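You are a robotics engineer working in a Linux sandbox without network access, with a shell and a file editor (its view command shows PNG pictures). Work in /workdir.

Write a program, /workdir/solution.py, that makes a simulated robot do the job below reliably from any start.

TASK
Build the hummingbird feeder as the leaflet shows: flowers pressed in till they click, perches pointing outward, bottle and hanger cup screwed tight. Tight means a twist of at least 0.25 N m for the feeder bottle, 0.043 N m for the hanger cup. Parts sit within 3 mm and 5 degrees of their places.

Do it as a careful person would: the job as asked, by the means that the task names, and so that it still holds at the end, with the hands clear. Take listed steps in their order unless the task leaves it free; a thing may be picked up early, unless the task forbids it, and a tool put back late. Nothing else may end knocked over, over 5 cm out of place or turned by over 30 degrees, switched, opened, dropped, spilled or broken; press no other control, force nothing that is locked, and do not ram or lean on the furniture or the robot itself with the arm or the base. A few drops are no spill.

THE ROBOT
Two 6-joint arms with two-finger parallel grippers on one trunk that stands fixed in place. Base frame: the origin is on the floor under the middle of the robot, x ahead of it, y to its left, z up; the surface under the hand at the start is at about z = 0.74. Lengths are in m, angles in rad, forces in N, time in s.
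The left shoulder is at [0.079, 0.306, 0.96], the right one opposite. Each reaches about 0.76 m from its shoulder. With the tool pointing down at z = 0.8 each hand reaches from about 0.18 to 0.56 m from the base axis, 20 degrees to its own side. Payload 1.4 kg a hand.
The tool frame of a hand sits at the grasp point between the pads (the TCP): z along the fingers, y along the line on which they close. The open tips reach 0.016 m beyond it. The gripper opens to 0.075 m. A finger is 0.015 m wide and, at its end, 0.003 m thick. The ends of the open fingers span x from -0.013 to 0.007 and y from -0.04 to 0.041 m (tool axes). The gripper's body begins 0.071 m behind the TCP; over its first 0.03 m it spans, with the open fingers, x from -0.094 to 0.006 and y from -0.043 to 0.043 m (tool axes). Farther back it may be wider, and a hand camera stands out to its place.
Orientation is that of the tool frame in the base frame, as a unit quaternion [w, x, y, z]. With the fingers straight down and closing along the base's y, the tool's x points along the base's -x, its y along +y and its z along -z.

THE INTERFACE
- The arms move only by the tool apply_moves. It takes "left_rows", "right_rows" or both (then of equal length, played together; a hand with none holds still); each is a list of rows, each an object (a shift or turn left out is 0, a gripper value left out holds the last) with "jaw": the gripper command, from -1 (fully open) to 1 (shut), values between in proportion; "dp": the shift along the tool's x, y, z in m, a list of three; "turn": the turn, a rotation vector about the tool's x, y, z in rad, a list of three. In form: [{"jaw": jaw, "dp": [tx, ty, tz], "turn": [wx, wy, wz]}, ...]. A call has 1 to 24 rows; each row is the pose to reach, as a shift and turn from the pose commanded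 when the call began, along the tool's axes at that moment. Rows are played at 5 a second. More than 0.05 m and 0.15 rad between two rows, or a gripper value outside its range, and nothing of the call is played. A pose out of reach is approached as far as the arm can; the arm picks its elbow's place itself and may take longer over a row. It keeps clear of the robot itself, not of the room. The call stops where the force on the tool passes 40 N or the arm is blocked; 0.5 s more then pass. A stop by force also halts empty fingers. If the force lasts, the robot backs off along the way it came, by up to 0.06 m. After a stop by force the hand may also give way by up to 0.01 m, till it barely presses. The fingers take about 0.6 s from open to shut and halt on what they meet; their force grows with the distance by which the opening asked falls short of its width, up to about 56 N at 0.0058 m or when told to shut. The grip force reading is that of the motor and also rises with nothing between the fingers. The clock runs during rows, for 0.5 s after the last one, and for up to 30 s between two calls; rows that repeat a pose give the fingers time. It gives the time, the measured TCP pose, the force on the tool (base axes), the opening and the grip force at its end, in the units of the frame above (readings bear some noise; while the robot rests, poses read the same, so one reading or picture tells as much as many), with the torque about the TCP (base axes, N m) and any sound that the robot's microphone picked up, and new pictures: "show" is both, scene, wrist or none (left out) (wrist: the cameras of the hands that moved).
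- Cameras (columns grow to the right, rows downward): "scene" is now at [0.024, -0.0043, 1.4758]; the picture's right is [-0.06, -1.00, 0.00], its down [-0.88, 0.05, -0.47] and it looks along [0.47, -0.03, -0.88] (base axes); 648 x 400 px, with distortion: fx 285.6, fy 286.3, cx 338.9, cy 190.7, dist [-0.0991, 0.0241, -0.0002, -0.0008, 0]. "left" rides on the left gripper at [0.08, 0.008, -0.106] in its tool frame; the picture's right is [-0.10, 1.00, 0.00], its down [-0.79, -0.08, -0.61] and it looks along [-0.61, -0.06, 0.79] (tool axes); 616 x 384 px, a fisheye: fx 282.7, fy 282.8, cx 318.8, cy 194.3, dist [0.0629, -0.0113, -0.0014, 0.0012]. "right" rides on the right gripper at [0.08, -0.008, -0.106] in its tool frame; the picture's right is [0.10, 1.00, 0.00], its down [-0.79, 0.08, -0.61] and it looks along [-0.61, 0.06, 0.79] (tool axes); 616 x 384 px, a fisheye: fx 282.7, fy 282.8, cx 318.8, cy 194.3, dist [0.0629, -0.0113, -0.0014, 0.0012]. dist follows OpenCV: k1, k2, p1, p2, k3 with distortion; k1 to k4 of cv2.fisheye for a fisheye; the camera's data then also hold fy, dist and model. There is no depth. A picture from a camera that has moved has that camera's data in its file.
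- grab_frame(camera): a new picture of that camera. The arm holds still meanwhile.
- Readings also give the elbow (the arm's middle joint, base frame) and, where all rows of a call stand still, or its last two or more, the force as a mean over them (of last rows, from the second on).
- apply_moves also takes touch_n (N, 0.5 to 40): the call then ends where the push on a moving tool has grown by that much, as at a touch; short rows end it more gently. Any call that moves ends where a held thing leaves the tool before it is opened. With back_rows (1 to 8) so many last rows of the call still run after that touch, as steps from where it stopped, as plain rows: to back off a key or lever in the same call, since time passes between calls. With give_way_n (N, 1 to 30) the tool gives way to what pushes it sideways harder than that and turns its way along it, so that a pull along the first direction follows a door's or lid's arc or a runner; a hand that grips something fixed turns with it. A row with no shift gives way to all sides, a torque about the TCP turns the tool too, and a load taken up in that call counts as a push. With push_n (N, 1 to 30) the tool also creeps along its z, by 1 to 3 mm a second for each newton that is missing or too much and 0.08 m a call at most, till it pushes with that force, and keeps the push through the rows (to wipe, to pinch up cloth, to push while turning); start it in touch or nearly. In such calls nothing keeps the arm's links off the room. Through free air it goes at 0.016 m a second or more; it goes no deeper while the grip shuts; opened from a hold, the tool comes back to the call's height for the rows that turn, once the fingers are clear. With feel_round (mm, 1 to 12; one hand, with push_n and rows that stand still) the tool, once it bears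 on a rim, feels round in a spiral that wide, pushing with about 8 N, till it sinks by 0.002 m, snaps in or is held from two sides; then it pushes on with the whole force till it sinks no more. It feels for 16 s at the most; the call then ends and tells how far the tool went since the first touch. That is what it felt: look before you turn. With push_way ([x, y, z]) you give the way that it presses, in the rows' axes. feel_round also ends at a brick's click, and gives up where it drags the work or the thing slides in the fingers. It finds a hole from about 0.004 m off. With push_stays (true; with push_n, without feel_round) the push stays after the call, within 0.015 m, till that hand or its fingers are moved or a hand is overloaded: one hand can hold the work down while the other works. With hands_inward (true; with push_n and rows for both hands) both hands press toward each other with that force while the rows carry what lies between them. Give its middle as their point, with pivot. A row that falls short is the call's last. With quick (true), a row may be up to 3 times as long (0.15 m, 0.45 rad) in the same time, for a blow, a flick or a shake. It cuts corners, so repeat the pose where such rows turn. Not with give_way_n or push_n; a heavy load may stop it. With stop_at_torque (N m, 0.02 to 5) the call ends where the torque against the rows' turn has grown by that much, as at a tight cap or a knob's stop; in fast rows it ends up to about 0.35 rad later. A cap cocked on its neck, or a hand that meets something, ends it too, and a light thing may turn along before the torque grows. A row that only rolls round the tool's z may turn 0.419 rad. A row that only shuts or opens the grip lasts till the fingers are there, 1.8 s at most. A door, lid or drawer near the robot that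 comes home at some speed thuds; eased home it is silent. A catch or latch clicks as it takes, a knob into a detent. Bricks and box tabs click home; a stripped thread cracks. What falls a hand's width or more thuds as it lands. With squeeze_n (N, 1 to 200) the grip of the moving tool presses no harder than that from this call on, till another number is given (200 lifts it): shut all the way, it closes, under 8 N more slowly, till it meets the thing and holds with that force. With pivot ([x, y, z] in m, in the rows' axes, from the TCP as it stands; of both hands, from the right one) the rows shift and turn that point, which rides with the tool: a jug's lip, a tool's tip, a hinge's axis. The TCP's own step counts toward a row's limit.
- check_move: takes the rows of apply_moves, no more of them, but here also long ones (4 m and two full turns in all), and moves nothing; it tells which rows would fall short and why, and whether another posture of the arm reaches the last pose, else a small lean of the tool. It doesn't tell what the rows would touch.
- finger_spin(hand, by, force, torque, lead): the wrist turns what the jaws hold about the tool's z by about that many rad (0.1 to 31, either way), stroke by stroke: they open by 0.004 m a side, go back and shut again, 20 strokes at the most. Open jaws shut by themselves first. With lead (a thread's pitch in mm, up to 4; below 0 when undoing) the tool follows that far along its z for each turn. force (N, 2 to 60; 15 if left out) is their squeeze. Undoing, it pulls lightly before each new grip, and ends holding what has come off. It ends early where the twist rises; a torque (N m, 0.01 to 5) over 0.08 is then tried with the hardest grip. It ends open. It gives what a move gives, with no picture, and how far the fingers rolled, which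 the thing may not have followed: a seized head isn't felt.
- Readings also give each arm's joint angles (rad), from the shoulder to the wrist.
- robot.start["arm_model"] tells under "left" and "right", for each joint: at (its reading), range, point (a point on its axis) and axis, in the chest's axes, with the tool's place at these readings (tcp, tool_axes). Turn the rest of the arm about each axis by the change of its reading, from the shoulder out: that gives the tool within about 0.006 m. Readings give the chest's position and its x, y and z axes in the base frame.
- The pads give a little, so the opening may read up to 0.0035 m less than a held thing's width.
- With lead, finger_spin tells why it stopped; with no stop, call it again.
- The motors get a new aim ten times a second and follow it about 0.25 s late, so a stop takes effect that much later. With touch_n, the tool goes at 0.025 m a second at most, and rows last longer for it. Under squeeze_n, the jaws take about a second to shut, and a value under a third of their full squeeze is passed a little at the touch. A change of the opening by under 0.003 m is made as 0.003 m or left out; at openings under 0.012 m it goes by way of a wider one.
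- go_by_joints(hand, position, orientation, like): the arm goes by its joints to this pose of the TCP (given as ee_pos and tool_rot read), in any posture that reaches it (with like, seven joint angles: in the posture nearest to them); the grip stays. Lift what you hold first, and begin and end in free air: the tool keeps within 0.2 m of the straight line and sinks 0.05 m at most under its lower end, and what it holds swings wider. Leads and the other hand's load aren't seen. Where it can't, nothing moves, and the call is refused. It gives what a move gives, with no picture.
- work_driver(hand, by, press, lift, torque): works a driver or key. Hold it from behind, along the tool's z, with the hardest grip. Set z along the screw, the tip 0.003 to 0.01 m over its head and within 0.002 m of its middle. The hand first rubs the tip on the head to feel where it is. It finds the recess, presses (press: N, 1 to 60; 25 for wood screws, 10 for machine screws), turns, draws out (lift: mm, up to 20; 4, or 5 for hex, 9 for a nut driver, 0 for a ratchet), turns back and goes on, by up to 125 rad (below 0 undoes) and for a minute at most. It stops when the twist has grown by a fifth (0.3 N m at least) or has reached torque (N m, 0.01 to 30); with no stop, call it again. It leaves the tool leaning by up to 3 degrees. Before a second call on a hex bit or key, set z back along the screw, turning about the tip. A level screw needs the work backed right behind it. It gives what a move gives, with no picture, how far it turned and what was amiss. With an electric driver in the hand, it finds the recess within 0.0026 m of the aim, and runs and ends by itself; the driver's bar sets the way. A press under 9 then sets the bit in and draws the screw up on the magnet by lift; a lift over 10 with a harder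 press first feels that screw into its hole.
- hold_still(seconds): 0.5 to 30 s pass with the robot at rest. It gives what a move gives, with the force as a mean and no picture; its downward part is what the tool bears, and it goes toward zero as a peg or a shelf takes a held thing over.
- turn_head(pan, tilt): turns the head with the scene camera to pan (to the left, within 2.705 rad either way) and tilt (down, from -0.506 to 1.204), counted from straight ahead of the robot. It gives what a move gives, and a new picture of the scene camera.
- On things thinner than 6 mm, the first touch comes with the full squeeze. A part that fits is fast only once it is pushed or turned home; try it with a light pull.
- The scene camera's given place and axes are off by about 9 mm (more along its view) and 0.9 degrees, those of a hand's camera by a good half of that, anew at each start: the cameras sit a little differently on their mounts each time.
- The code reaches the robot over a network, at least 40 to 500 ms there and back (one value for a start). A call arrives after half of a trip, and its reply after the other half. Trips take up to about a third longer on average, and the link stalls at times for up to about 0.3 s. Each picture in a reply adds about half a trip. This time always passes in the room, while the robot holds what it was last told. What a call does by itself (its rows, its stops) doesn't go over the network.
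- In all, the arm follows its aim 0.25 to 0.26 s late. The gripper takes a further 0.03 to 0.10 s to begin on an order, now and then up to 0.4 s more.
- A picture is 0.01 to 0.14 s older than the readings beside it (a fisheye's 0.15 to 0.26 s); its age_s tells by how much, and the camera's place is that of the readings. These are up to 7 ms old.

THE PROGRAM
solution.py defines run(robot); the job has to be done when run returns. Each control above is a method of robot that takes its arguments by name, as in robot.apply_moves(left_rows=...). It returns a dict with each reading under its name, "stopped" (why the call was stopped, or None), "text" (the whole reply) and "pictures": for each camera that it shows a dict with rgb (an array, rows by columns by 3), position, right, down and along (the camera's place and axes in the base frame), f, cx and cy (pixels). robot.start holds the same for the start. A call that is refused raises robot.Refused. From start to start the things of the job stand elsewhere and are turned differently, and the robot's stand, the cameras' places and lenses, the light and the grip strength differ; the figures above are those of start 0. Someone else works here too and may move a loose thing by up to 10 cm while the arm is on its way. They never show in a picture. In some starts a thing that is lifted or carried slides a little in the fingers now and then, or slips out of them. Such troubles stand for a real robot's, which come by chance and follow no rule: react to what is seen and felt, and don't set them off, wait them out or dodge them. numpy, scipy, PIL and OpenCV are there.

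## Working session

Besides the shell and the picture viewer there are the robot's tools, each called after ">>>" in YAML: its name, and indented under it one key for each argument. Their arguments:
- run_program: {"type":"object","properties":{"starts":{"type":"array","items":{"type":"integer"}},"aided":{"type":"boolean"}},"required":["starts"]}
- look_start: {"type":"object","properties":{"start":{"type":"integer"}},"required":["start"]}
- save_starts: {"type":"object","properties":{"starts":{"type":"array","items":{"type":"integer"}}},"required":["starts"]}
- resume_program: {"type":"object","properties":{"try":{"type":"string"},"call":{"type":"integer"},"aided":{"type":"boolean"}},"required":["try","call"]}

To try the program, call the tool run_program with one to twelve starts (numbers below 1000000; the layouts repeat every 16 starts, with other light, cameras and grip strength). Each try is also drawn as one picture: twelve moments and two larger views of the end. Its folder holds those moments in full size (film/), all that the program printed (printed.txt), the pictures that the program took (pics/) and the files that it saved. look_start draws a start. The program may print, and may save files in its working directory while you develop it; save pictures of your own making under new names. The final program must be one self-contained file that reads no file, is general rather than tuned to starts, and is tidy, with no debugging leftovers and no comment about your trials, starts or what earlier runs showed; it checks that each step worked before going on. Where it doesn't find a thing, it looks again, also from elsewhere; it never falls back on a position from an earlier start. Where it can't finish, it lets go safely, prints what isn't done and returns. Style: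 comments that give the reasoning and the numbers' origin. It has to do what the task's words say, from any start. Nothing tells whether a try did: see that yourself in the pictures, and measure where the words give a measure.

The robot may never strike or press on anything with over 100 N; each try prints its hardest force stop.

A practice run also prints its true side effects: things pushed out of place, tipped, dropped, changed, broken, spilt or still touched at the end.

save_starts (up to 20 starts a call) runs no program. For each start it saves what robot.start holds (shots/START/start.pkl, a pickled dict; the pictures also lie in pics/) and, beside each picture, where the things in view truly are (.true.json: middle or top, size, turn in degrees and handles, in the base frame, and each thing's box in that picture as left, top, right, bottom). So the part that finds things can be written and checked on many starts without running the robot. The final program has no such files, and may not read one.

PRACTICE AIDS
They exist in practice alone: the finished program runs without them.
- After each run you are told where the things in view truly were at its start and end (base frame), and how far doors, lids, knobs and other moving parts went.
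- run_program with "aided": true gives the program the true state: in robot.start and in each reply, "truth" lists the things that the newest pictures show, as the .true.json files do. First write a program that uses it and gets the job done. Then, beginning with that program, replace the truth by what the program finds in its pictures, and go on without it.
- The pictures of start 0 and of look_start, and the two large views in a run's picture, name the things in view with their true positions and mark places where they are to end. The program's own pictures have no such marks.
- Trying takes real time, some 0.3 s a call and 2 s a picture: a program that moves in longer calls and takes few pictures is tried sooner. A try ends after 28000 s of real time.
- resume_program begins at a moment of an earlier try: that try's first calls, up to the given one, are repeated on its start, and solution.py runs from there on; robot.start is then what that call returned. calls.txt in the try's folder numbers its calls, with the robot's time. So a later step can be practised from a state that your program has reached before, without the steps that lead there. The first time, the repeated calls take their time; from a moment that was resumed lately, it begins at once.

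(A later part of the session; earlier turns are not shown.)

View /workdir/tmp/a.png

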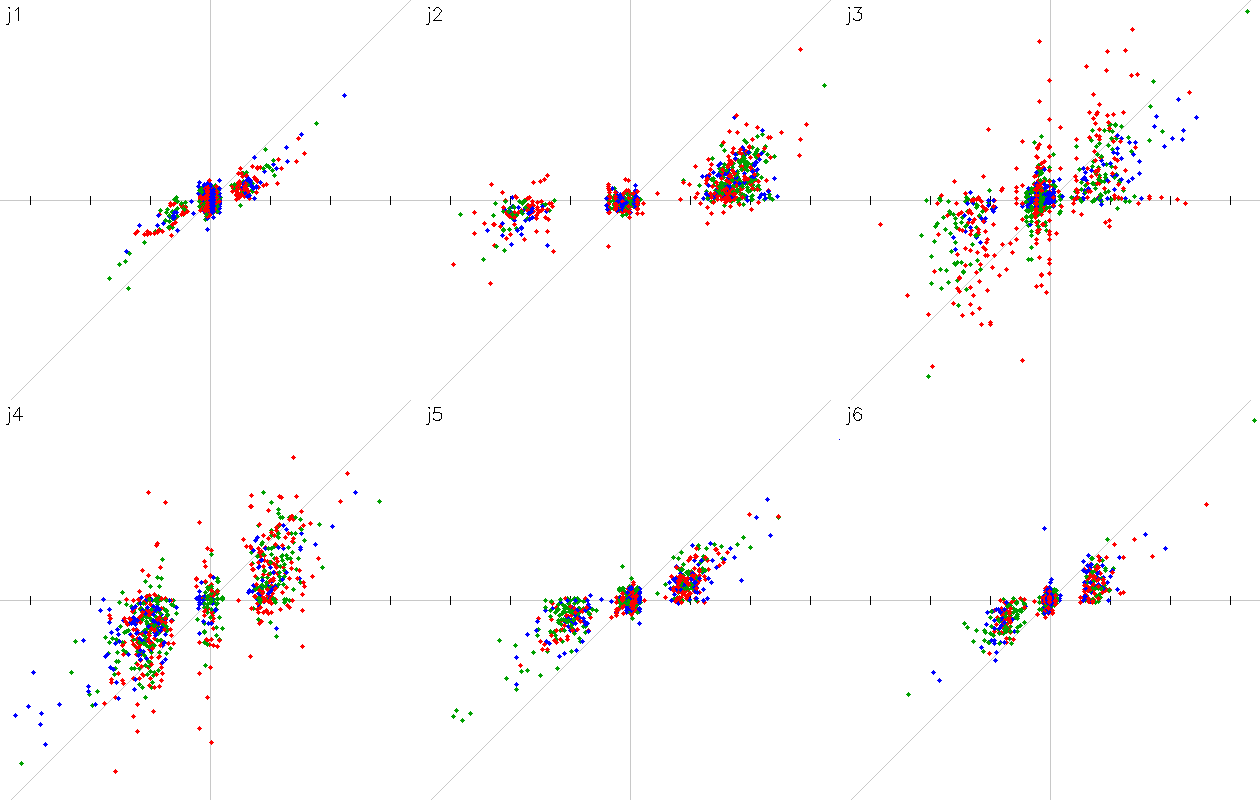

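```bash
cd /workdir/dev; wc -l src/*.py; cat src/10_frames.py src/20_shapes.py src/50_arm.py
```

```text
   119 src/10_frames.py
   211 src/20_shapes.py
   277 src/30_vision.py
    70 src/40_belief.py
   383 src/50_arm.py
   113 src/55_kinds.py
   212 src/60_scene.py
   143 src/70_motion.py
   149 src/75_finder.py
   155 src/80_plans.py
   200 src/85_handling.py
    66 src/87_sliding.py
    96 src/88_screwing.py
   220 src/90_job.py
  2414 total
"""Build the hummingbird feeder: cover, three flowers, three perches, bottle, hanger cup.

The arms' readings are off by millimetres and degrees, the fits are below a millimetre.  So every
part has a shape model whose outline is fitted to the hand cameras' pictures, and one Kalman filter
estimates the parts' poses together with the errors of the arms and cameras.  Grasps, hand-overs
and paths are searched in that estimate.  Lengths are in m, except that shapes are drawn in mm.
"""
from collections import namedtuple
from itertools import islice

import cv2
import numpy as np
from scipy import fft, ndimage
from scipy.spatial import Delaunay, cKDTree
from scipy.spatial.transform import Rotation

MM = 0.001
DEG = np.pi / 180
TABLE = 0.74
X, Y, Z = np.eye(3)


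class Failed(Exception):
    """A step did not work; the caller may try it another way."""


class Changed(Failed):
    """A thing has turned out to lie otherwise than was planned for."""


class Blocked(Failed):
    """There is no free way for an arm, so it has not moved."""


# ---------------------------------------------------------------- frames (4 x 4, or stacks of them)

def unit(v):
    return v / (np.linalg.norm(v, axis=-1, keepdims=True) + 1e-15)


def ramp(value, zero, one):
    return np.clip((value - zero) / (one - zero), 0, 1)


def frame(rotation=np.eye(3), place=(0, 0, 0)):
    rotation, place = np.asarray(rotation), np.asarray(place)
    out = np.zeros(np.broadcast_shapes(rotation.shape[:-2], place.shape[:-1]) + (4, 4))
    out[..., :3, :3], out[..., :3, 3], out[..., 3, 3] = rotation, place, 1
    return out


def shift(x=0.0, y=0.0, z=0.0):
    return frame(place=np.stack(np.broadcast_arrays(x, y, z), -1))


def turn(axis, angle):
    cross = np.cross(np.eye(3), axis)
    angle = np.asarray(angle, float)[..., None, None]
    return frame(np.eye(3) + np.sin(angle) * cross + (1 - np.cos(angle)) * (cross @ cross))


def inverse(pose):
    back = np.swapaxes(pose[..., :3, :3], -1, -2)
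    return frame(back, -(back @ pose[..., :3, 3:])[..., 0])


def apply(pose, points):
    return np.atleast_2d(points) @ np.swapaxes(pose[..., :3, :3], -1, -2) + pose[..., None, :3, 3]


def to_twist(pose):
    """The shift and the rotation vector of a pose, as six numbers."""
    return np.concatenate([pose[..., :3, 3], Rotation.from_matrix(pose[..., :3, :3]).as_rotvec()], -1)


def from_twist(twist):
    return frame(Rotation.from_rotvec(twist[..., 3:]).as_matrix(), twist[..., :3])


def adjoint(pose):
    """Turns a small motion given in the pose's own axes into one about the base frame's origin."""
    rotation = pose[:3, :3]
    return np.block([[rotation, np.cross(np.eye(3), pose[:3, 3]) @ rotation], [np.zeros((3, 3)), rotation]])


def angle_between(a, b):
    trace = (a[..., :3, :3] * b[..., :3, :3]).sum((-1, -2))
    return np.arccos(np.clip((trace - 1) / 2, -1, 1))


def heading(pose):
    return np.arctan2(pose[1, 0], pose[0, 0])


def facing(direction):
    """Frames whose z points along the given unit vectors."""
    direction = np.asarray(direction, float)
    return turn(Z, np.arctan2(direction[..., 1], direction[..., 0])) @ turn(Y, np.arccos(direction[..., 2]))


def circle(count, period=2 * np.pi):
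    return np.arange(count) * period / count


def combos(*stacks):
    """The product of one frame from each stack, for every choice."""
    out = np.eye(4)[None]
    for stack in stacks:
        out = (out[:, None] @ np.reshape(stack, (1, -1, 4, 4))).reshape(-1, 4, 4)
    return out


def all_turns(directions, rolls, period=2 * np.pi):
    """Evenly spread orientations: z along a Fibonacci spiral, with several rolls about it."""
    k = np.arange(directions)
    return combos(turn(Z, k * np.pi * (3 - 5 ** 0.5)) @ turn(Y, np.arccos(1 - 2 * k / (directions - 1))),
                  turn(Z, circle(rolls, period)))


# ---------------------------------------------------------------- shapes

NOTHING, RED, YELLOW, GREEN, COPPER, CLEAR, BOARD, DARK, TINTED = range(9)


def ring(radius, count, centre=(0, 0), phase=0.0):
    """A polygon that stands for a circle: its corners lie as far outside as its sides lie inside."""
    angle = circle(count) + phase
    return np.add(centre, radius * (1 + (np.pi / count) ** 2 / 3) * np.c_[np.cos(angle), np.sin(angle)])


def polygon(half_width, count):
    angle = circle(count) + np.pi / count
    return half_width / np.cos(np.pi / count) * np.c_[np.cos(angle), np.sin(angle)]


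def oblong(x0, x1, y0, y1):
    return np.array([[x1, y1], [x0, y1], [x0, y0], [x1, y0]], float)


def lifted(loop, z):
    return np.c_[loop, np.full(len(loop), z)]


def loft(sections, hollow=False):
    """A solid through (outline, height) sections, going up its outside and down its inside."""
    loops = [lifted(*section) for section in sections]
    n, m = len(loops[0]), len(loops)
    i, j = np.arange(n), (np.arange(n) + 1) % n
    faces = []
    for k in range(m if hollow else m - 1):
        a, b = k * n, (k + 1) % m * n
        faces += [np.c_[a + i, a + j, b + j], np.c_[a + i, b + j, b + i]]
    if not hollow:
        loops += [loops[0].mean(0), loops[-1].mean(0)]
        top = (m - 1) * n
        faces += [np.c_[np.full(n, m * n), j, i], np.c_[np.full(n, m * n + 1), top + i, top + j]]
    return np.vstack(loops), np.vstack(faces)


def lathe(profile, count, centre=(0, 0), hollow=False):
    return loft([(ring(radius, count, centre), z) for radius, z in profile], hollow)


def tube(outer, inner, z0, z1, count, centre=(0, 0)):
    return lathe([(outer, z0), (outer, z1), (inner, z1), (inner, z0)], count, centre, True)


def square_tube(outer, inner, z0, z1, centre=(0, 0)):
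    return loft([(polygon(h, 4) + centre, z) for h, z in ((outer, z0), (outer, z1), (inner, z1), (inner, z0))], True)


def prism(outline, z0, z1):
    return loft([(outline, z0), (outline, z1)])


def placed(solid, pose):
    return apply(pose, solid[0]), solid[1]


def rod(a, b, radius):
    way = np.subtract(b, a)
    return placed(prism(ring(radius, 10), 0, np.linalg.norm(way)), shift(*a) @ facing(unit(way)))


def plate(outline, holes, z0, z1):
    loops = [outline] + holes
    points = np.vstack(loops)
    owner = np.repeat(np.arange(len(loops)), [len(loop) for loop in loops])
    flat = Delaunay(points).simplices
    flat = flat[~((owner[flat] == owner[flat[:, :1]]).all(1) & (owner[flat[:, 0]] > 0))]
    n = len(points)
    faces = [flat[:, ::-1], flat + n]
    for k in range(len(loops)):
        i = np.flatnonzero(owner == k)
        j = np.roll(i, 1 if k else -1)
        faces += [np.c_[i, j, j + n], np.c_[i, j + n, i + n]]
    return np.vstack([lifted(points, z0), lifted(points, z1)]), np.vstack(faces)


class Shape:
    """A triangle mesh from (solid in mm, colour) pairs, with its edges and points on its skin."""

    def __init__(self, solids):
        starts = np.cumsum([0] + [len(vertices) for (vertices, _), _ in solids])
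        self.vertices = np.vstack([vertices for (vertices, _), _ in solids]) * MM
        self.faces = np.vstack([faces + start for ((_, faces), _), start in zip(solids, starts)])
        self.colours = np.concatenate([np.full(len(faces), colour) for (_, faces), colour in solids])
        self.glossy = self.colours == TINTED
        self.colours[self.glossy] = RED
        a, b, c = np.moveaxis(self.vertices[self.faces], 1, 0)
        self.normals = unit(np.cross(b - a, c - a))
        pairs = np.sort(np.vstack([self.faces[:, [k, k - 1]] for k in range(3)]), 1)
        order = np.lexsort(pairs.T)
        sides = (order % len(self.faces)).reshape(-1, 2)
        bend = (self.normals[sides[:, 0]] * self.normals[sides[:, 1]]).sum(1)
        bent = bend < 0.99999
        self.edges, self.sides, self.sharp = pairs[order][::2][bent], sides[bent], bend[bent] < 0.5
        self.centre = (self.vertices.min(0) + self.vertices.max(0)) / 2
        self.radius = np.linalg.norm(self.vertices - self.centre, axis=1).max()
        self._skins, self._tree = {}, None

    def skin(self, spacing):
        """Points on the surface, one for each cube of that size, and their colours."""
        if spacing not in self._skins:
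            corners = self.vertices[self.faces]
            area = np.linalg.norm(np.cross(corners[:, 1] - corners[:, 0], corners[:, 2] - corners[:, 0]), axis=1)
            face = np.repeat(np.arange(len(area)), np.ceil(2.5 * area / spacing ** 2).astype(int))
            shares = np.random.default_rng(0).dirichlet([1, 1, 1], len(face))
            points = (corners[face] * shares[..., None]).sum(1)
            keep = np.unique(np.round(points / spacing) @ [1, 1e3, 1e6], return_index=True)[1]
            self._skins[spacing] = points[keep], self.colours[face[keep]]
        return self._skins[spacing]

    def distance(self, points, limit):
        if self._tree is None:
            self._tree = cKDTree(self.skin(1.2 * MM)[0])
        return np.minimum(self._tree.query(points, distance_upper_bound=limit, eps=0.05)[0], limit)


# The sizes below come from fitting these shapes to close pictures of the parts.  A part's z runs
# up its axis as mounted, from the end that goes in first.
THIRDS = circle(3)
TUBE_CIRCLE, SOCKET_CIRCLE = 40, 65


def on_thirds(radius):
    return radius * np.c_[np.cos(THIRDS), np.sin(THIRDS)]


def basin_shape(outer=56.6, inner=53.1, foot=3, rim=26, floor=4.7, neck_outer=17.2, neck_inner=13.6, neck_top=38.6,
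                tube_outer=7.2, tube_inner=4.3, tube_top=32.2, socket_outer=8.3, socket_inner=5.3,
                socket_foot=0.9, socket_top=22.2):
    socket = square_tube(socket_outer, socket_inner, socket_foot, socket_top, (SOCKET_CIRCLE, 0))
    return Shape([(lathe([(outer, foot), (outer, rim), (inner, rim), (inner, floor)], 48), CLEAR),
                  (tube(neck_outer, neck_inner, floor, neck_top, 24), CLEAR)]
                 + [(tube(tube_outer, tube_inner, floor, tube_top, 14, c), CLEAR) for c in on_thirds(TUBE_CIRCLE)]
                 + [(placed(socket, turn(Z, a)), RED) for a in THIRDS])


def cover_shape(outer=57, thick=3, hole=8.1, collar_outer=23.3, collar_inner=18.3, top=17.6):
    holes = [ring(collar_inner + 1, 24)] + [ring(hole, 16, c) for c in on_thirds(TUBE_CIRCLE)]
    return Shape([(plate(ring(outer, 48), holes, 0, thick), RED),
                  (tube(collar_outer, collar_inner, 0.01, top, 32), RED)])


def flower_shape(stem=3.7, tip=2.3, under=15.7, top=23.5, petal=4.95, petal_circle=7.5):
    angle = circle(36)
    aside = (angle + np.pi / 6) % (np.pi / 3) - np.pi / 6
    reach = petal_circle * np.cos(aside) + np.sqrt(petal ** 2 - (petal_circle * np.sin(aside)) ** 2)
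    head = reach[:, None] * np.c_[np.cos(angle), np.sin(angle)]
    return Shape([(lathe([(tip, 0), (stem, 1.5), (stem, under + 1)], 12), YELLOW), (prism(head, under, top), YELLOW)])


def perch_shape(peg=5.05, tip=3.5, taper=2.8, under=18.8, block=6.55, top=34.2, arm_z=25, arm=33.5, bar=21.1, wire=2.5):
    return Shape([(loft([(polygon(tip, 4), 0), (polygon(peg, 4), taper), (polygon(peg, 4), under + 1)]), GREEN),
                  (prism(polygon(block, 4), under, top), GREEN),
                  (rod((0, 0, arm_z), (arm, 0, arm_z), wire), GREEN),
                  (rod((arm, -bar, arm_z), (arm, bar, arm_z), wire), GREEN)])


def bottle_shape(neck=12.6, neck_top=19.3, shoulder=22.5, belly=27.7, belly0=29, belly1=117.5, crown=18.5,
                 crown_top=132, cap=12.3, cap_top=136, stud=3.6, top=147):
    wall = [(neck, 0), (neck, neck_top), (shoulder, neck_top + 0.1), *((belly, z) for z in np.linspace(belly0, belly1, 5)), (crown, crown_top)]
    return Shape([(lathe(wall, 64), TINTED), (lathe([(cap, crown_top + 0.01), (cap, cap_top), (stud, cap_top), (stud, top)], 20), RED)])


def cup_shape(boss=9.4, bore=5.2, under=12.9, outer=22.6, inner=20.3, rim=32.8, eye=8.6, eye_z=47, wire=1.6):
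    wall = [(bore, 9), (bore, 0), (boss, 0), (boss, under), (outer, under), (outer, rim), (inner, rim), (inner, under + 2)]
    hoop = lathe([(eye + wire * np.cos(a), wire * np.sin(a)) for a in circle(6)], 14, hollow=True)
    return Shape([(lathe(wall, 24), COPPER), (rod((0, 0, under), (0, 0, eye_z - eye), wire), COPPER),
                  (placed(hoop, shift(z=eye_z) @ turn(X, np.pi / 2)), COPPER)])


def board_shape(length, width, fittings):
    slab = prism(oblong(-length / 2, length / 2, -width / 2, width / 2), 0, 8)
    return Shape([(solid, BOARD) for solid in [slab] + fittings])


def rack_shape(ring_x=-46, outer=22.2, inner=14.4, top=29.6, pin_x=48, pin=2.5, pin_top=21):
    return board_shape(190, 90, [tube(outer, inner, 7, top, 20, (ring_x, 0)),
                                 prism(ring(pin, 8, (pin_x, 0)), 7, pin_top)])


def flower_board_shape(pitch=77, outer=9.2, inner=4.6, top=23):
    return board_shape(220, 60, [tube(outer, inner, 7, top, 12, (x, 0)) for x in (-pitch, 0, pitch)])


def perch_board_shape(pitch=76.6, socket_y=18.2, outer=10, inner=5.9, socket_top=23.8, post_y=-16.3, post_x=6, post=3.9, top=28.6):
    places = (-pitch, 0, pitch)
    return board_shape(230, 80, [square_tube(outer, inner, 7, socket_top, (x, socket_y)) for x in places]
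                       + [prism(oblong(x - post_x, x + post_x, post_y - post, post_y + post), 7, top) for x in places])


# A finger in the tool frame: z, its slanted edge's x (the straight edge is at FINGER_EDGE), and how
# far its inner and outer faces lie from the pad's plane.
FINGER = np.array([[-56, -96.3, 3.8, 26], [-42, -62.2, 3.1, 20.5], [-30, -45.7, 2.5, 15.4], [-20, -37.2, 1.9, 11],
                   [-10, -28.3, 1.4, 7.1], [0, -20, 0.9, 5.5], [8, -11.8, 0.4, 4], [14.8, -3.8, 0, 3]])
FINGER_EDGE = 7.6
FULL_OPENING = 0.075


def fingers_shape(opening):
    half = opening / MM / 2
    shape = Shape([(loft([(oblong(x, FINGER_EDGE, *sorted([side * (half + inner), side * (half + outer)])), z)
                          for z, x, inner, outer in FINGER]), DARK) for side in (-1, 1)])
    # The rear half is seen against the equally dark gripper, so it has no outline.
    shape.colours[shape.vertices[shape.faces, 2].min(1) < -31 * MM] = NOTHING
    return shape


# ---------------------------------------------------------------- the arms

# Link lengths and joint ranges are those of robot.start["arm_model"], without its dummy third joint.
UPPER_ARM, FOREARM, WRIST, TOOL = 0.264, (0.245, 0.06), 0.074, (0.044, 0.1663)
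LOWEST = np.array([-2.583, -1.536, 0.035, -1.536, 0.035, -2.059])
HIGHEST = np.array([3.019, 2.059, 3.054, 1.536, 3.107, 2.059])
# From the readings while pressing on the table: each joint's spring (N m / rad), and how far it stays
# behind its aim through friction (rad).
STIFFNESS = np.array([80, 80, 80, 10, 10, 10.0])
< truncated lines 356-435 >
...e() @ link_frames(self.sign, q + self.causes(q) @ self.value)

    def pose(self):
        inputs = (self.read, self.value, self.parent.value)
        if any(new is not old for new, old in zip(inputs, self.known)):
            self.known = inputs + (self.frames(self.read)[5],)
        return self.known[3]

    def motions(self):
        return joint_motions(self.sign, self.frames(self.read)) @ self.causes(self.read)

    def drift(self):
        return self.value - self.prior

    def step(self, change):
        self.value = self.value + change


def camera_pose(picture):
    u, _, v = np.linalg.svd(np.c_[picture["right"], picture["down"], picture["along"]])
    return frame(u @ v, picture["position"])


def eased(count):
    t = np.arange(1, count + 1) / count
    return t * t * (3 - 2 * t)


class Arm:
    """One arm: where its hand truly is, and moves that allow for its soft, sticky joints."""

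    def __init__(self, robot, belief, side):
        self.robot, self.side, self.sign = robot, side, 1 if side == "right" else -1
        self.origin = shift(0.06, -0.3 * self.sign, 0.92)
        self.foot = Node(belief, None, self.origin, spread(2 * MM, (0.012, 0.02, 0.001)))
        self.joints = Joints(belief, self.foot, self.sign)
        self.hand = Node(belief, self.joints, np.eye(4), WOBBLE)
        self.held, self.grip, self.span = None, None, 0.0  # the part in the hand, by which of its grips, how wide
        self.jaw, self.heard = FULL_OPENING, ""
        self.note(robot.start)
        self.aim, self.lags = self.q, np.array([-FRICTION, FRICTION])
        picture = robot.start["pictures"][side]
        self.camera = Node(belief, self.hand, inverse(self.read_pose(self.q)) @ camera_pose(picture),
                           spread((4 * MM, 4 * MM, 10 * MM), 0.01))
        self.cast = colour_cast(picture["rgb"])

    @property
    def q(self):
        return self.joints.read

    def pose(self):
        return self.hand.pose()

    def read_pose(self, q):
        return self.origin @ link_frames(self.sign, q)[..., 5, :, :]

    def note(self, reply):
        """Take in a reply's readings.  The position is the steadiest of them, so it refines the angles."""
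        q = np.delete(reply[self.side + "_joint angles"], 2)
        told = frame(Rotation.from_quat(np.roll(reply[self.side + "_tool_rot"], -1)).as_matrix(), reply[self.side + "_ee_pos"])
        frames = self.origin @ link_frames(self.sign, q)
        weights = 1 / spread(0.12 * MM, 0.001)
        rows = weights[:, None] * (adjoint(inverse(frames[5])) @ joint_motions(self.sign, frames))
        q = q + np.linalg.solve(rows.T @ rows + np.eye(6) / 0.0006 ** 2, rows.T @ (weights * to_twist(inverse(frames[5]) @ told)))
        # The unexplained error belongs to a posture: it fades as the arm moves on, and a new one comes.
        keep = np.exp(-abs(q - self.q).max() / 0.4)
        covariance = self.hand.belief.covariance
        covariance[self.hand.slot] *= keep
        covariance[:, self.hand.slot] *= keep
        self.hand.loosen(WOBBLE * np.sqrt(1.03 - keep ** 2))
        self.hand.value = self.hand.prior = from_twist(keep * to_twist(self.hand.value))
        self.joints.play, self.joints.read = self.joints.play_at(q), q
        self.width = reply[self.side + "_width"]
        self.force, self.twist = np.array(reply[self.side + "_force"]), reply[self.side + "_moment"][2]
        self.heard += reply.get("text", "")

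    def solve(self, poses):
        """The readings at which the hand truly has these poses."""
        true = joints_for(self.sign, inverse(self.foot.pose()) @ poses)
        q = true - self.joints.value[:6]
        good = leeway(q) > -0.1
        for _ in range(2):
            q[good] = true[good] - self.joints.causes(q[good]) @ self.joints.value
        return q

    def solve_near(self, poses):
        """The same close to the present posture, where the hand's present error holds too."""
        return self.solve(poses @ inverse(self.hand.value))

    def rows(self, aims):
        twists, last = to_twist(inverse(self.read_pose(self.aim)) @ self.read_pose(aims)), np.zeros(3)
        for twist in twists:  # past half a turn, a rotation vector has to run on and not flip
            twist[3:] = last = min(twist[3:], twist[3:] - 2 * np.pi * unit(twist[3:]), key=lambda way: np.linalg.norm(way - last))
        return {self.side + "_rows": [{"dp": t[:3].tolist(), "turn": t[3:].tolist(), "jaw": 1 - 2 * self.jaw / FULL_OPENING}
                                      for t in twists]}

    def allowed(self, corners):
        """Whether the robot, which keeps clear of itself, would go through these postures."""
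        postures = np.vstack([np.linspace(a, b, 24 // len(corners) + 1)[1:] for a, b in zip([self.q] + corners, corners)])
        try:
            return "short" not in self.robot.check_move(**self.rows(postures))["text"]
        except self.robot.Refused:
            return True  # too long to be checked in one go; play notices a row that falls short

    def play(self, aims, **options):
        """Send the joints' aims as rows.  Raises Failed if the robot stops or falls short on the way."""
        for some in np.array_split(aims, (len(aims) + 19) // 20):
            try:
                reply = self.robot.apply_moves(**self.rows(some), **options)
            except self.robot.Refused as refusal:
                raise Failed(f"the robot refuses a move of the {self.side} arm: {refusal}")
            self.note(reply)
            self.aim = some[-1]
            if reply["stopped"] or "out of reach" in reply["text"]:
                self.take_aim()
                raise Failed(f"the {self.side} arm stopped: {reply['stopped'] or 'out of reach'}")

    def take_aim(self):
        """After a stop the robot's commanded pose is unknown: command the present one outright."""
        for _ in range(4):
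            self.aim, pose = self.q, self.read_pose(self.q)
            try:
                return self.note(self.robot.go_by_joints(
                    hand=self.side, position=pose[:3, 3].tolist(), like=np.insert(self.q, 2, 0).tolist(),
                    orientation=np.roll(Rotation.from_matrix(pose[:3, :3]).as_quat(), 1).tolist()))
            except self.robot.Refused:  # too near the robot itself: up and away from it first
                away = pose[:3, :3].T @ [0.006, -0.004 * self.sign, 0.01]
                self.note(self.robot.apply_moves(**{self.side + "_rows": [{"dp": away.tolist()}]}))

    def learn_lags(self, before, sure):
        """Joints that have just come to rest from a free move show by how much they stay behind their aim."""
        moved, lag = self.q - before, np.clip(self.aim - self.q - self.bearing(self.q), -2 * FRICTION, 2 * FRICTION)
        for row, way in enumerate((-1, 1)):
            self.lags[row] += 0.25 * (lag - self.lags[row]) * ((way * moved > 0.004) & (way * sure > 0.99) & (way * lag > 0))

    def bearing(self, q):
        """How far the joints' aims have to lead to bear the held part."""
        if not self.held:
            return np.zeros(6)
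        return self.winding(q, apply(self.read_pose(q) @ self.held.value, self.held.shape.centre)[0], self.held.kind.weight * Z)

    def lead(self, ways, q=None):
        """What to add to the joints' aims so that they arrive, moving these ways (-1 to 1)."""
        return self.lags.mean(0) + ways * (self.lags[1] - self.lags[0]) / 2 + self.bearing(self.q if q is None else q)

    def spaced(self, aims):
        """The aims, with more between them wherever a step would pass a row's limits (0.05 m, 0.15 rad)."""
        if not np.isfinite(aims).all():
            raise Failed(f"the {self.side} arm cannot reach that far")
        out, last = [], self.aim
        for aim in aims:
            step = to_twist(inverse(self.read_pose(last)) @ self.read_pose(aim))
            count = int(max(np.linalg.norm(step[:3]) / 0.044, np.linalg.norm(step[3:]) / 0.135)) + 1
            out += list(np.linspace(last, aim, count + 1)[1:])
            last = aim
        return np.array(out)

    def leading(self, postures):
        """Aims for these postures, each joint's leading by its friction in the way that it moves; and the last ways."""
        ways = np.clip((self.aim - self.q - self.lead(0)) / (self.lead(1) - self.lead(0)), -1, 1)
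        aims, last = [], self.q
        for q in postures:
            ways = np.clip(ways + (q - last) / 0.001, -1, 1)
            aims.append(q + self.lead(ways, q))
            last = q
        return np.array(aims + aims[-1:]), ways

    def follow(self, postures):
        start, (aims, ways) = self.q, self.leading(postures)
        self.play(self.spaced(aims))
        # Near itself the robot may cut a row a little short without a word; all later rows would be off by that.
        if (abs(self.aim - self.q - self.lead(0)) > FRICTION + 0.014).any():
            self.take_aim()
        else:
            self.learn_lags(start, ways)

    def winding(self, postures, point, force, torque=np.zeros(3)):
        """How far each joint's aim has to lead for the hand to exert this force at a point, and this torque."""
        return np.r_[force, torque + np.cross(point, force)] @ joint_motions(self.sign, self.joints.frames(postures)) / STIFFNESS

    def settle(self, held, target, allowed, tries=5):
        """Bring a frame that rides on the hand to a target, within what is allowed along and about its axes.

        The big joints stick and then jump by 2 mm or so, so the wrist makes the last, small corrections.
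        """
        extra = np.zeros(6)
        for _ in range(tries):
            pose = self.pose() @ held
            miss = to_twist(inverse(pose) @ target) / allowed
            if abs(miss).max() < 1:
                return True
            rows = adjoint(inverse(pose)) @ joint_motions(self.sign, self.joints.frames(self.q)) / allowed[:, None]
            for moving in (np.arange(6) > 2, np.ones(6, bool)):
                some = rows * moving
                step = np.linalg.solve(some.T @ some + np.eye(6) / 0.02 ** 2, some.T @ miss)
                if abs(rows @ step - miss).max() < 0.7:
                    break
            way, before = np.sign(step) * (abs(step) > 0.001), self.q
            extra = np.where(extra * way > 0, extra, 0)
            aim = self.q + step * abs(way) + self.lead(way) + extra
            self.play(self.spaced([(self.aim + aim) / 2, aim, aim]))
            extra += np.where(abs(self.q - before) < 0.3 * abs(step), way * 0.25 * FRICTION, 0)
        return abs(to_twist(inverse(self.pose() @ held) @ target) / allowed).max() < 1

    def travel(self, corners):
        """Straight in joint space from corner to corner, slowing at each so that the lag cuts none."""
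        postures, last = [], self.q
        for q in corners:
            poses = self.read_pose(np.linspace(last, q, 9))
            steps = to_twist(inverse(poses[:-1]) @ poses[1:])
            count = 12 * max(np.linalg.norm(steps[:, :3], axis=1).max() / 0.04, np.linalg.norm(steps[:, 3:], axis=1).max() / 0.13)
            postures += list(last + eased(int(count) + 2)[:, None] * (q - last))
            last = q
        self.follow(postures)

    def line_to(self, pose, count):
        start = self.pose()
        return self.solve_near(start @ from_twist(eased(count)[:, None] * to_twist(inverse(start) @ pose)))

    def glide(self, pose, pace=0.008):
        """In a straight line, at about that many m a row."""
        step = to_twist(inverse(self.pose()) @ pose)
        postures = self.line_to(pose, int(max(np.linalg.norm(step[:3]) / pace, np.linalg.norm(step[3:]) / 0.07)) + 2)
        if leeway(postures).min() < -0.02:
            raise Failed(f"the {self.side} arm cannot reach that far")
        self.follow(postures)

    def relax(self):
        """Aim where the joints are, so that they press on nothing."""
        aim = self.q + self.lead(0)
        self.play(self.spaced([(self.aim + aim) / 2, aim]))

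    def press(self, point, force):
        """Push with a force at a point of the hand, building it up over a second."""
        aim = self.q + self.lead(0) + self.winding(self.q, point, force)
        try:
            self.play(self.spaced(self.aim + eased(5)[:, None] * (aim - self.aim)))
        except Failed:
            pass  # a hard push counts as a blocked arm; what it has done shows in the part

    def set_jaw(self, opening, **options):
        self.jaw = float(np.clip(opening, 0, FULL_OPENING))
        self.play(self.aim[None], **options)

    def load(self):
        """The weight (N) that the hand bears."""
        return -self.robot.hold_still(seconds=2)[self.side + "_force"][2]

    def gripping(self):
        """Whether the shut fingers have a thing of the expected width between them; the pads give by up to 3.5 mm."""
        return self.width > max(self.span - 4 * MM, 0.4 * self.span)

    def view(self):
        return View(self.robot.grab_frame(camera=self.side)["pictures"][self.side], self.camera, self.cast)


def finger_spheres():
    """(x, y from the pad's plane, z, radius) of spheres that fill one finger."""
    out = []
    for z in (14, 11, 8, 4, 0, -5, -10, -16, -23, -31, -41, -53):
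        x, inner, outer = (np.interp(z, FINGER[:, 0], FINGER[:, k]) for k in (1, 2, 3))
        r = (outer - inner) / 2
        count = int((FINGER_EDGE - x - 2 * r) / max(1.6 * r, 3.2)) + 2
        out += [(along, inner + r, z, r) for along in np.linspace(x + r, FINGER_EDGE - r, count)]
    return np.array(out) * MM


FINGER_SPHERES = finger_spheres()
# Finger slide, roll housing and camera with its stalk (tool frame), and the links (link, x, z, radius), in mm.
BODY_SPHERES = np.array([(x, y, -84, 20) for x in (-80, -56, -32, -8) for y in (-30, 0, 30)]
                        + [(-44, 0, z, 37) for z in (-115, -145, -175, -200)]
                        + [(10, 0, -122, 16), (35, 0, -124, 14), (60, 0, -122, 14), (88, 0, -118, 27)]) * MM
LINK_SPHERES = ([(1, 0, z, 50) for z in (130, 200, 264)] + [(2, x, 60, 48) for x in (40, 90, 140, 190, 245)]
                + [(3, 37, 20, 48), (3, 74, 35, 48)])


def hand_spheres(opening):
    finger = FINGER_SPHERES + [0, opening / 2, 0, 0]
    return np.vstack([finger, finger * [1, -1, 1, 1], BODY_SPHERES])


def arm_spheres(frames, opening):
    """Centres (..., n, 3) and radii of spheres round the whole arm."""
    hand = hand_spheres(opening)
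    links = [apply(frames[..., link, :, :], np.array([x, 0, z]) * MM) for link, x, z, _ in LINK_SPHERES]
    return (np.concatenate([apply(frames[..., 5, :, :], hand[:, :3])] + links, -2),
            np.r_[hand[:, 3], [r * MM for *_, r in LINK_SPHERES]])


def gaps(centres, radii, other_centres, other_radii):
    """For each of the first spheres, the gap to the nearest of the others."""
    squares = (centres ** 2).sum(-1)[..., None] + (other_centres ** 2).sum(-1) - 2 * centres @ other_centres.T
    return (np.sqrt(np.maximum(squares, 0)) - other_radii).min(-1) - radii
```

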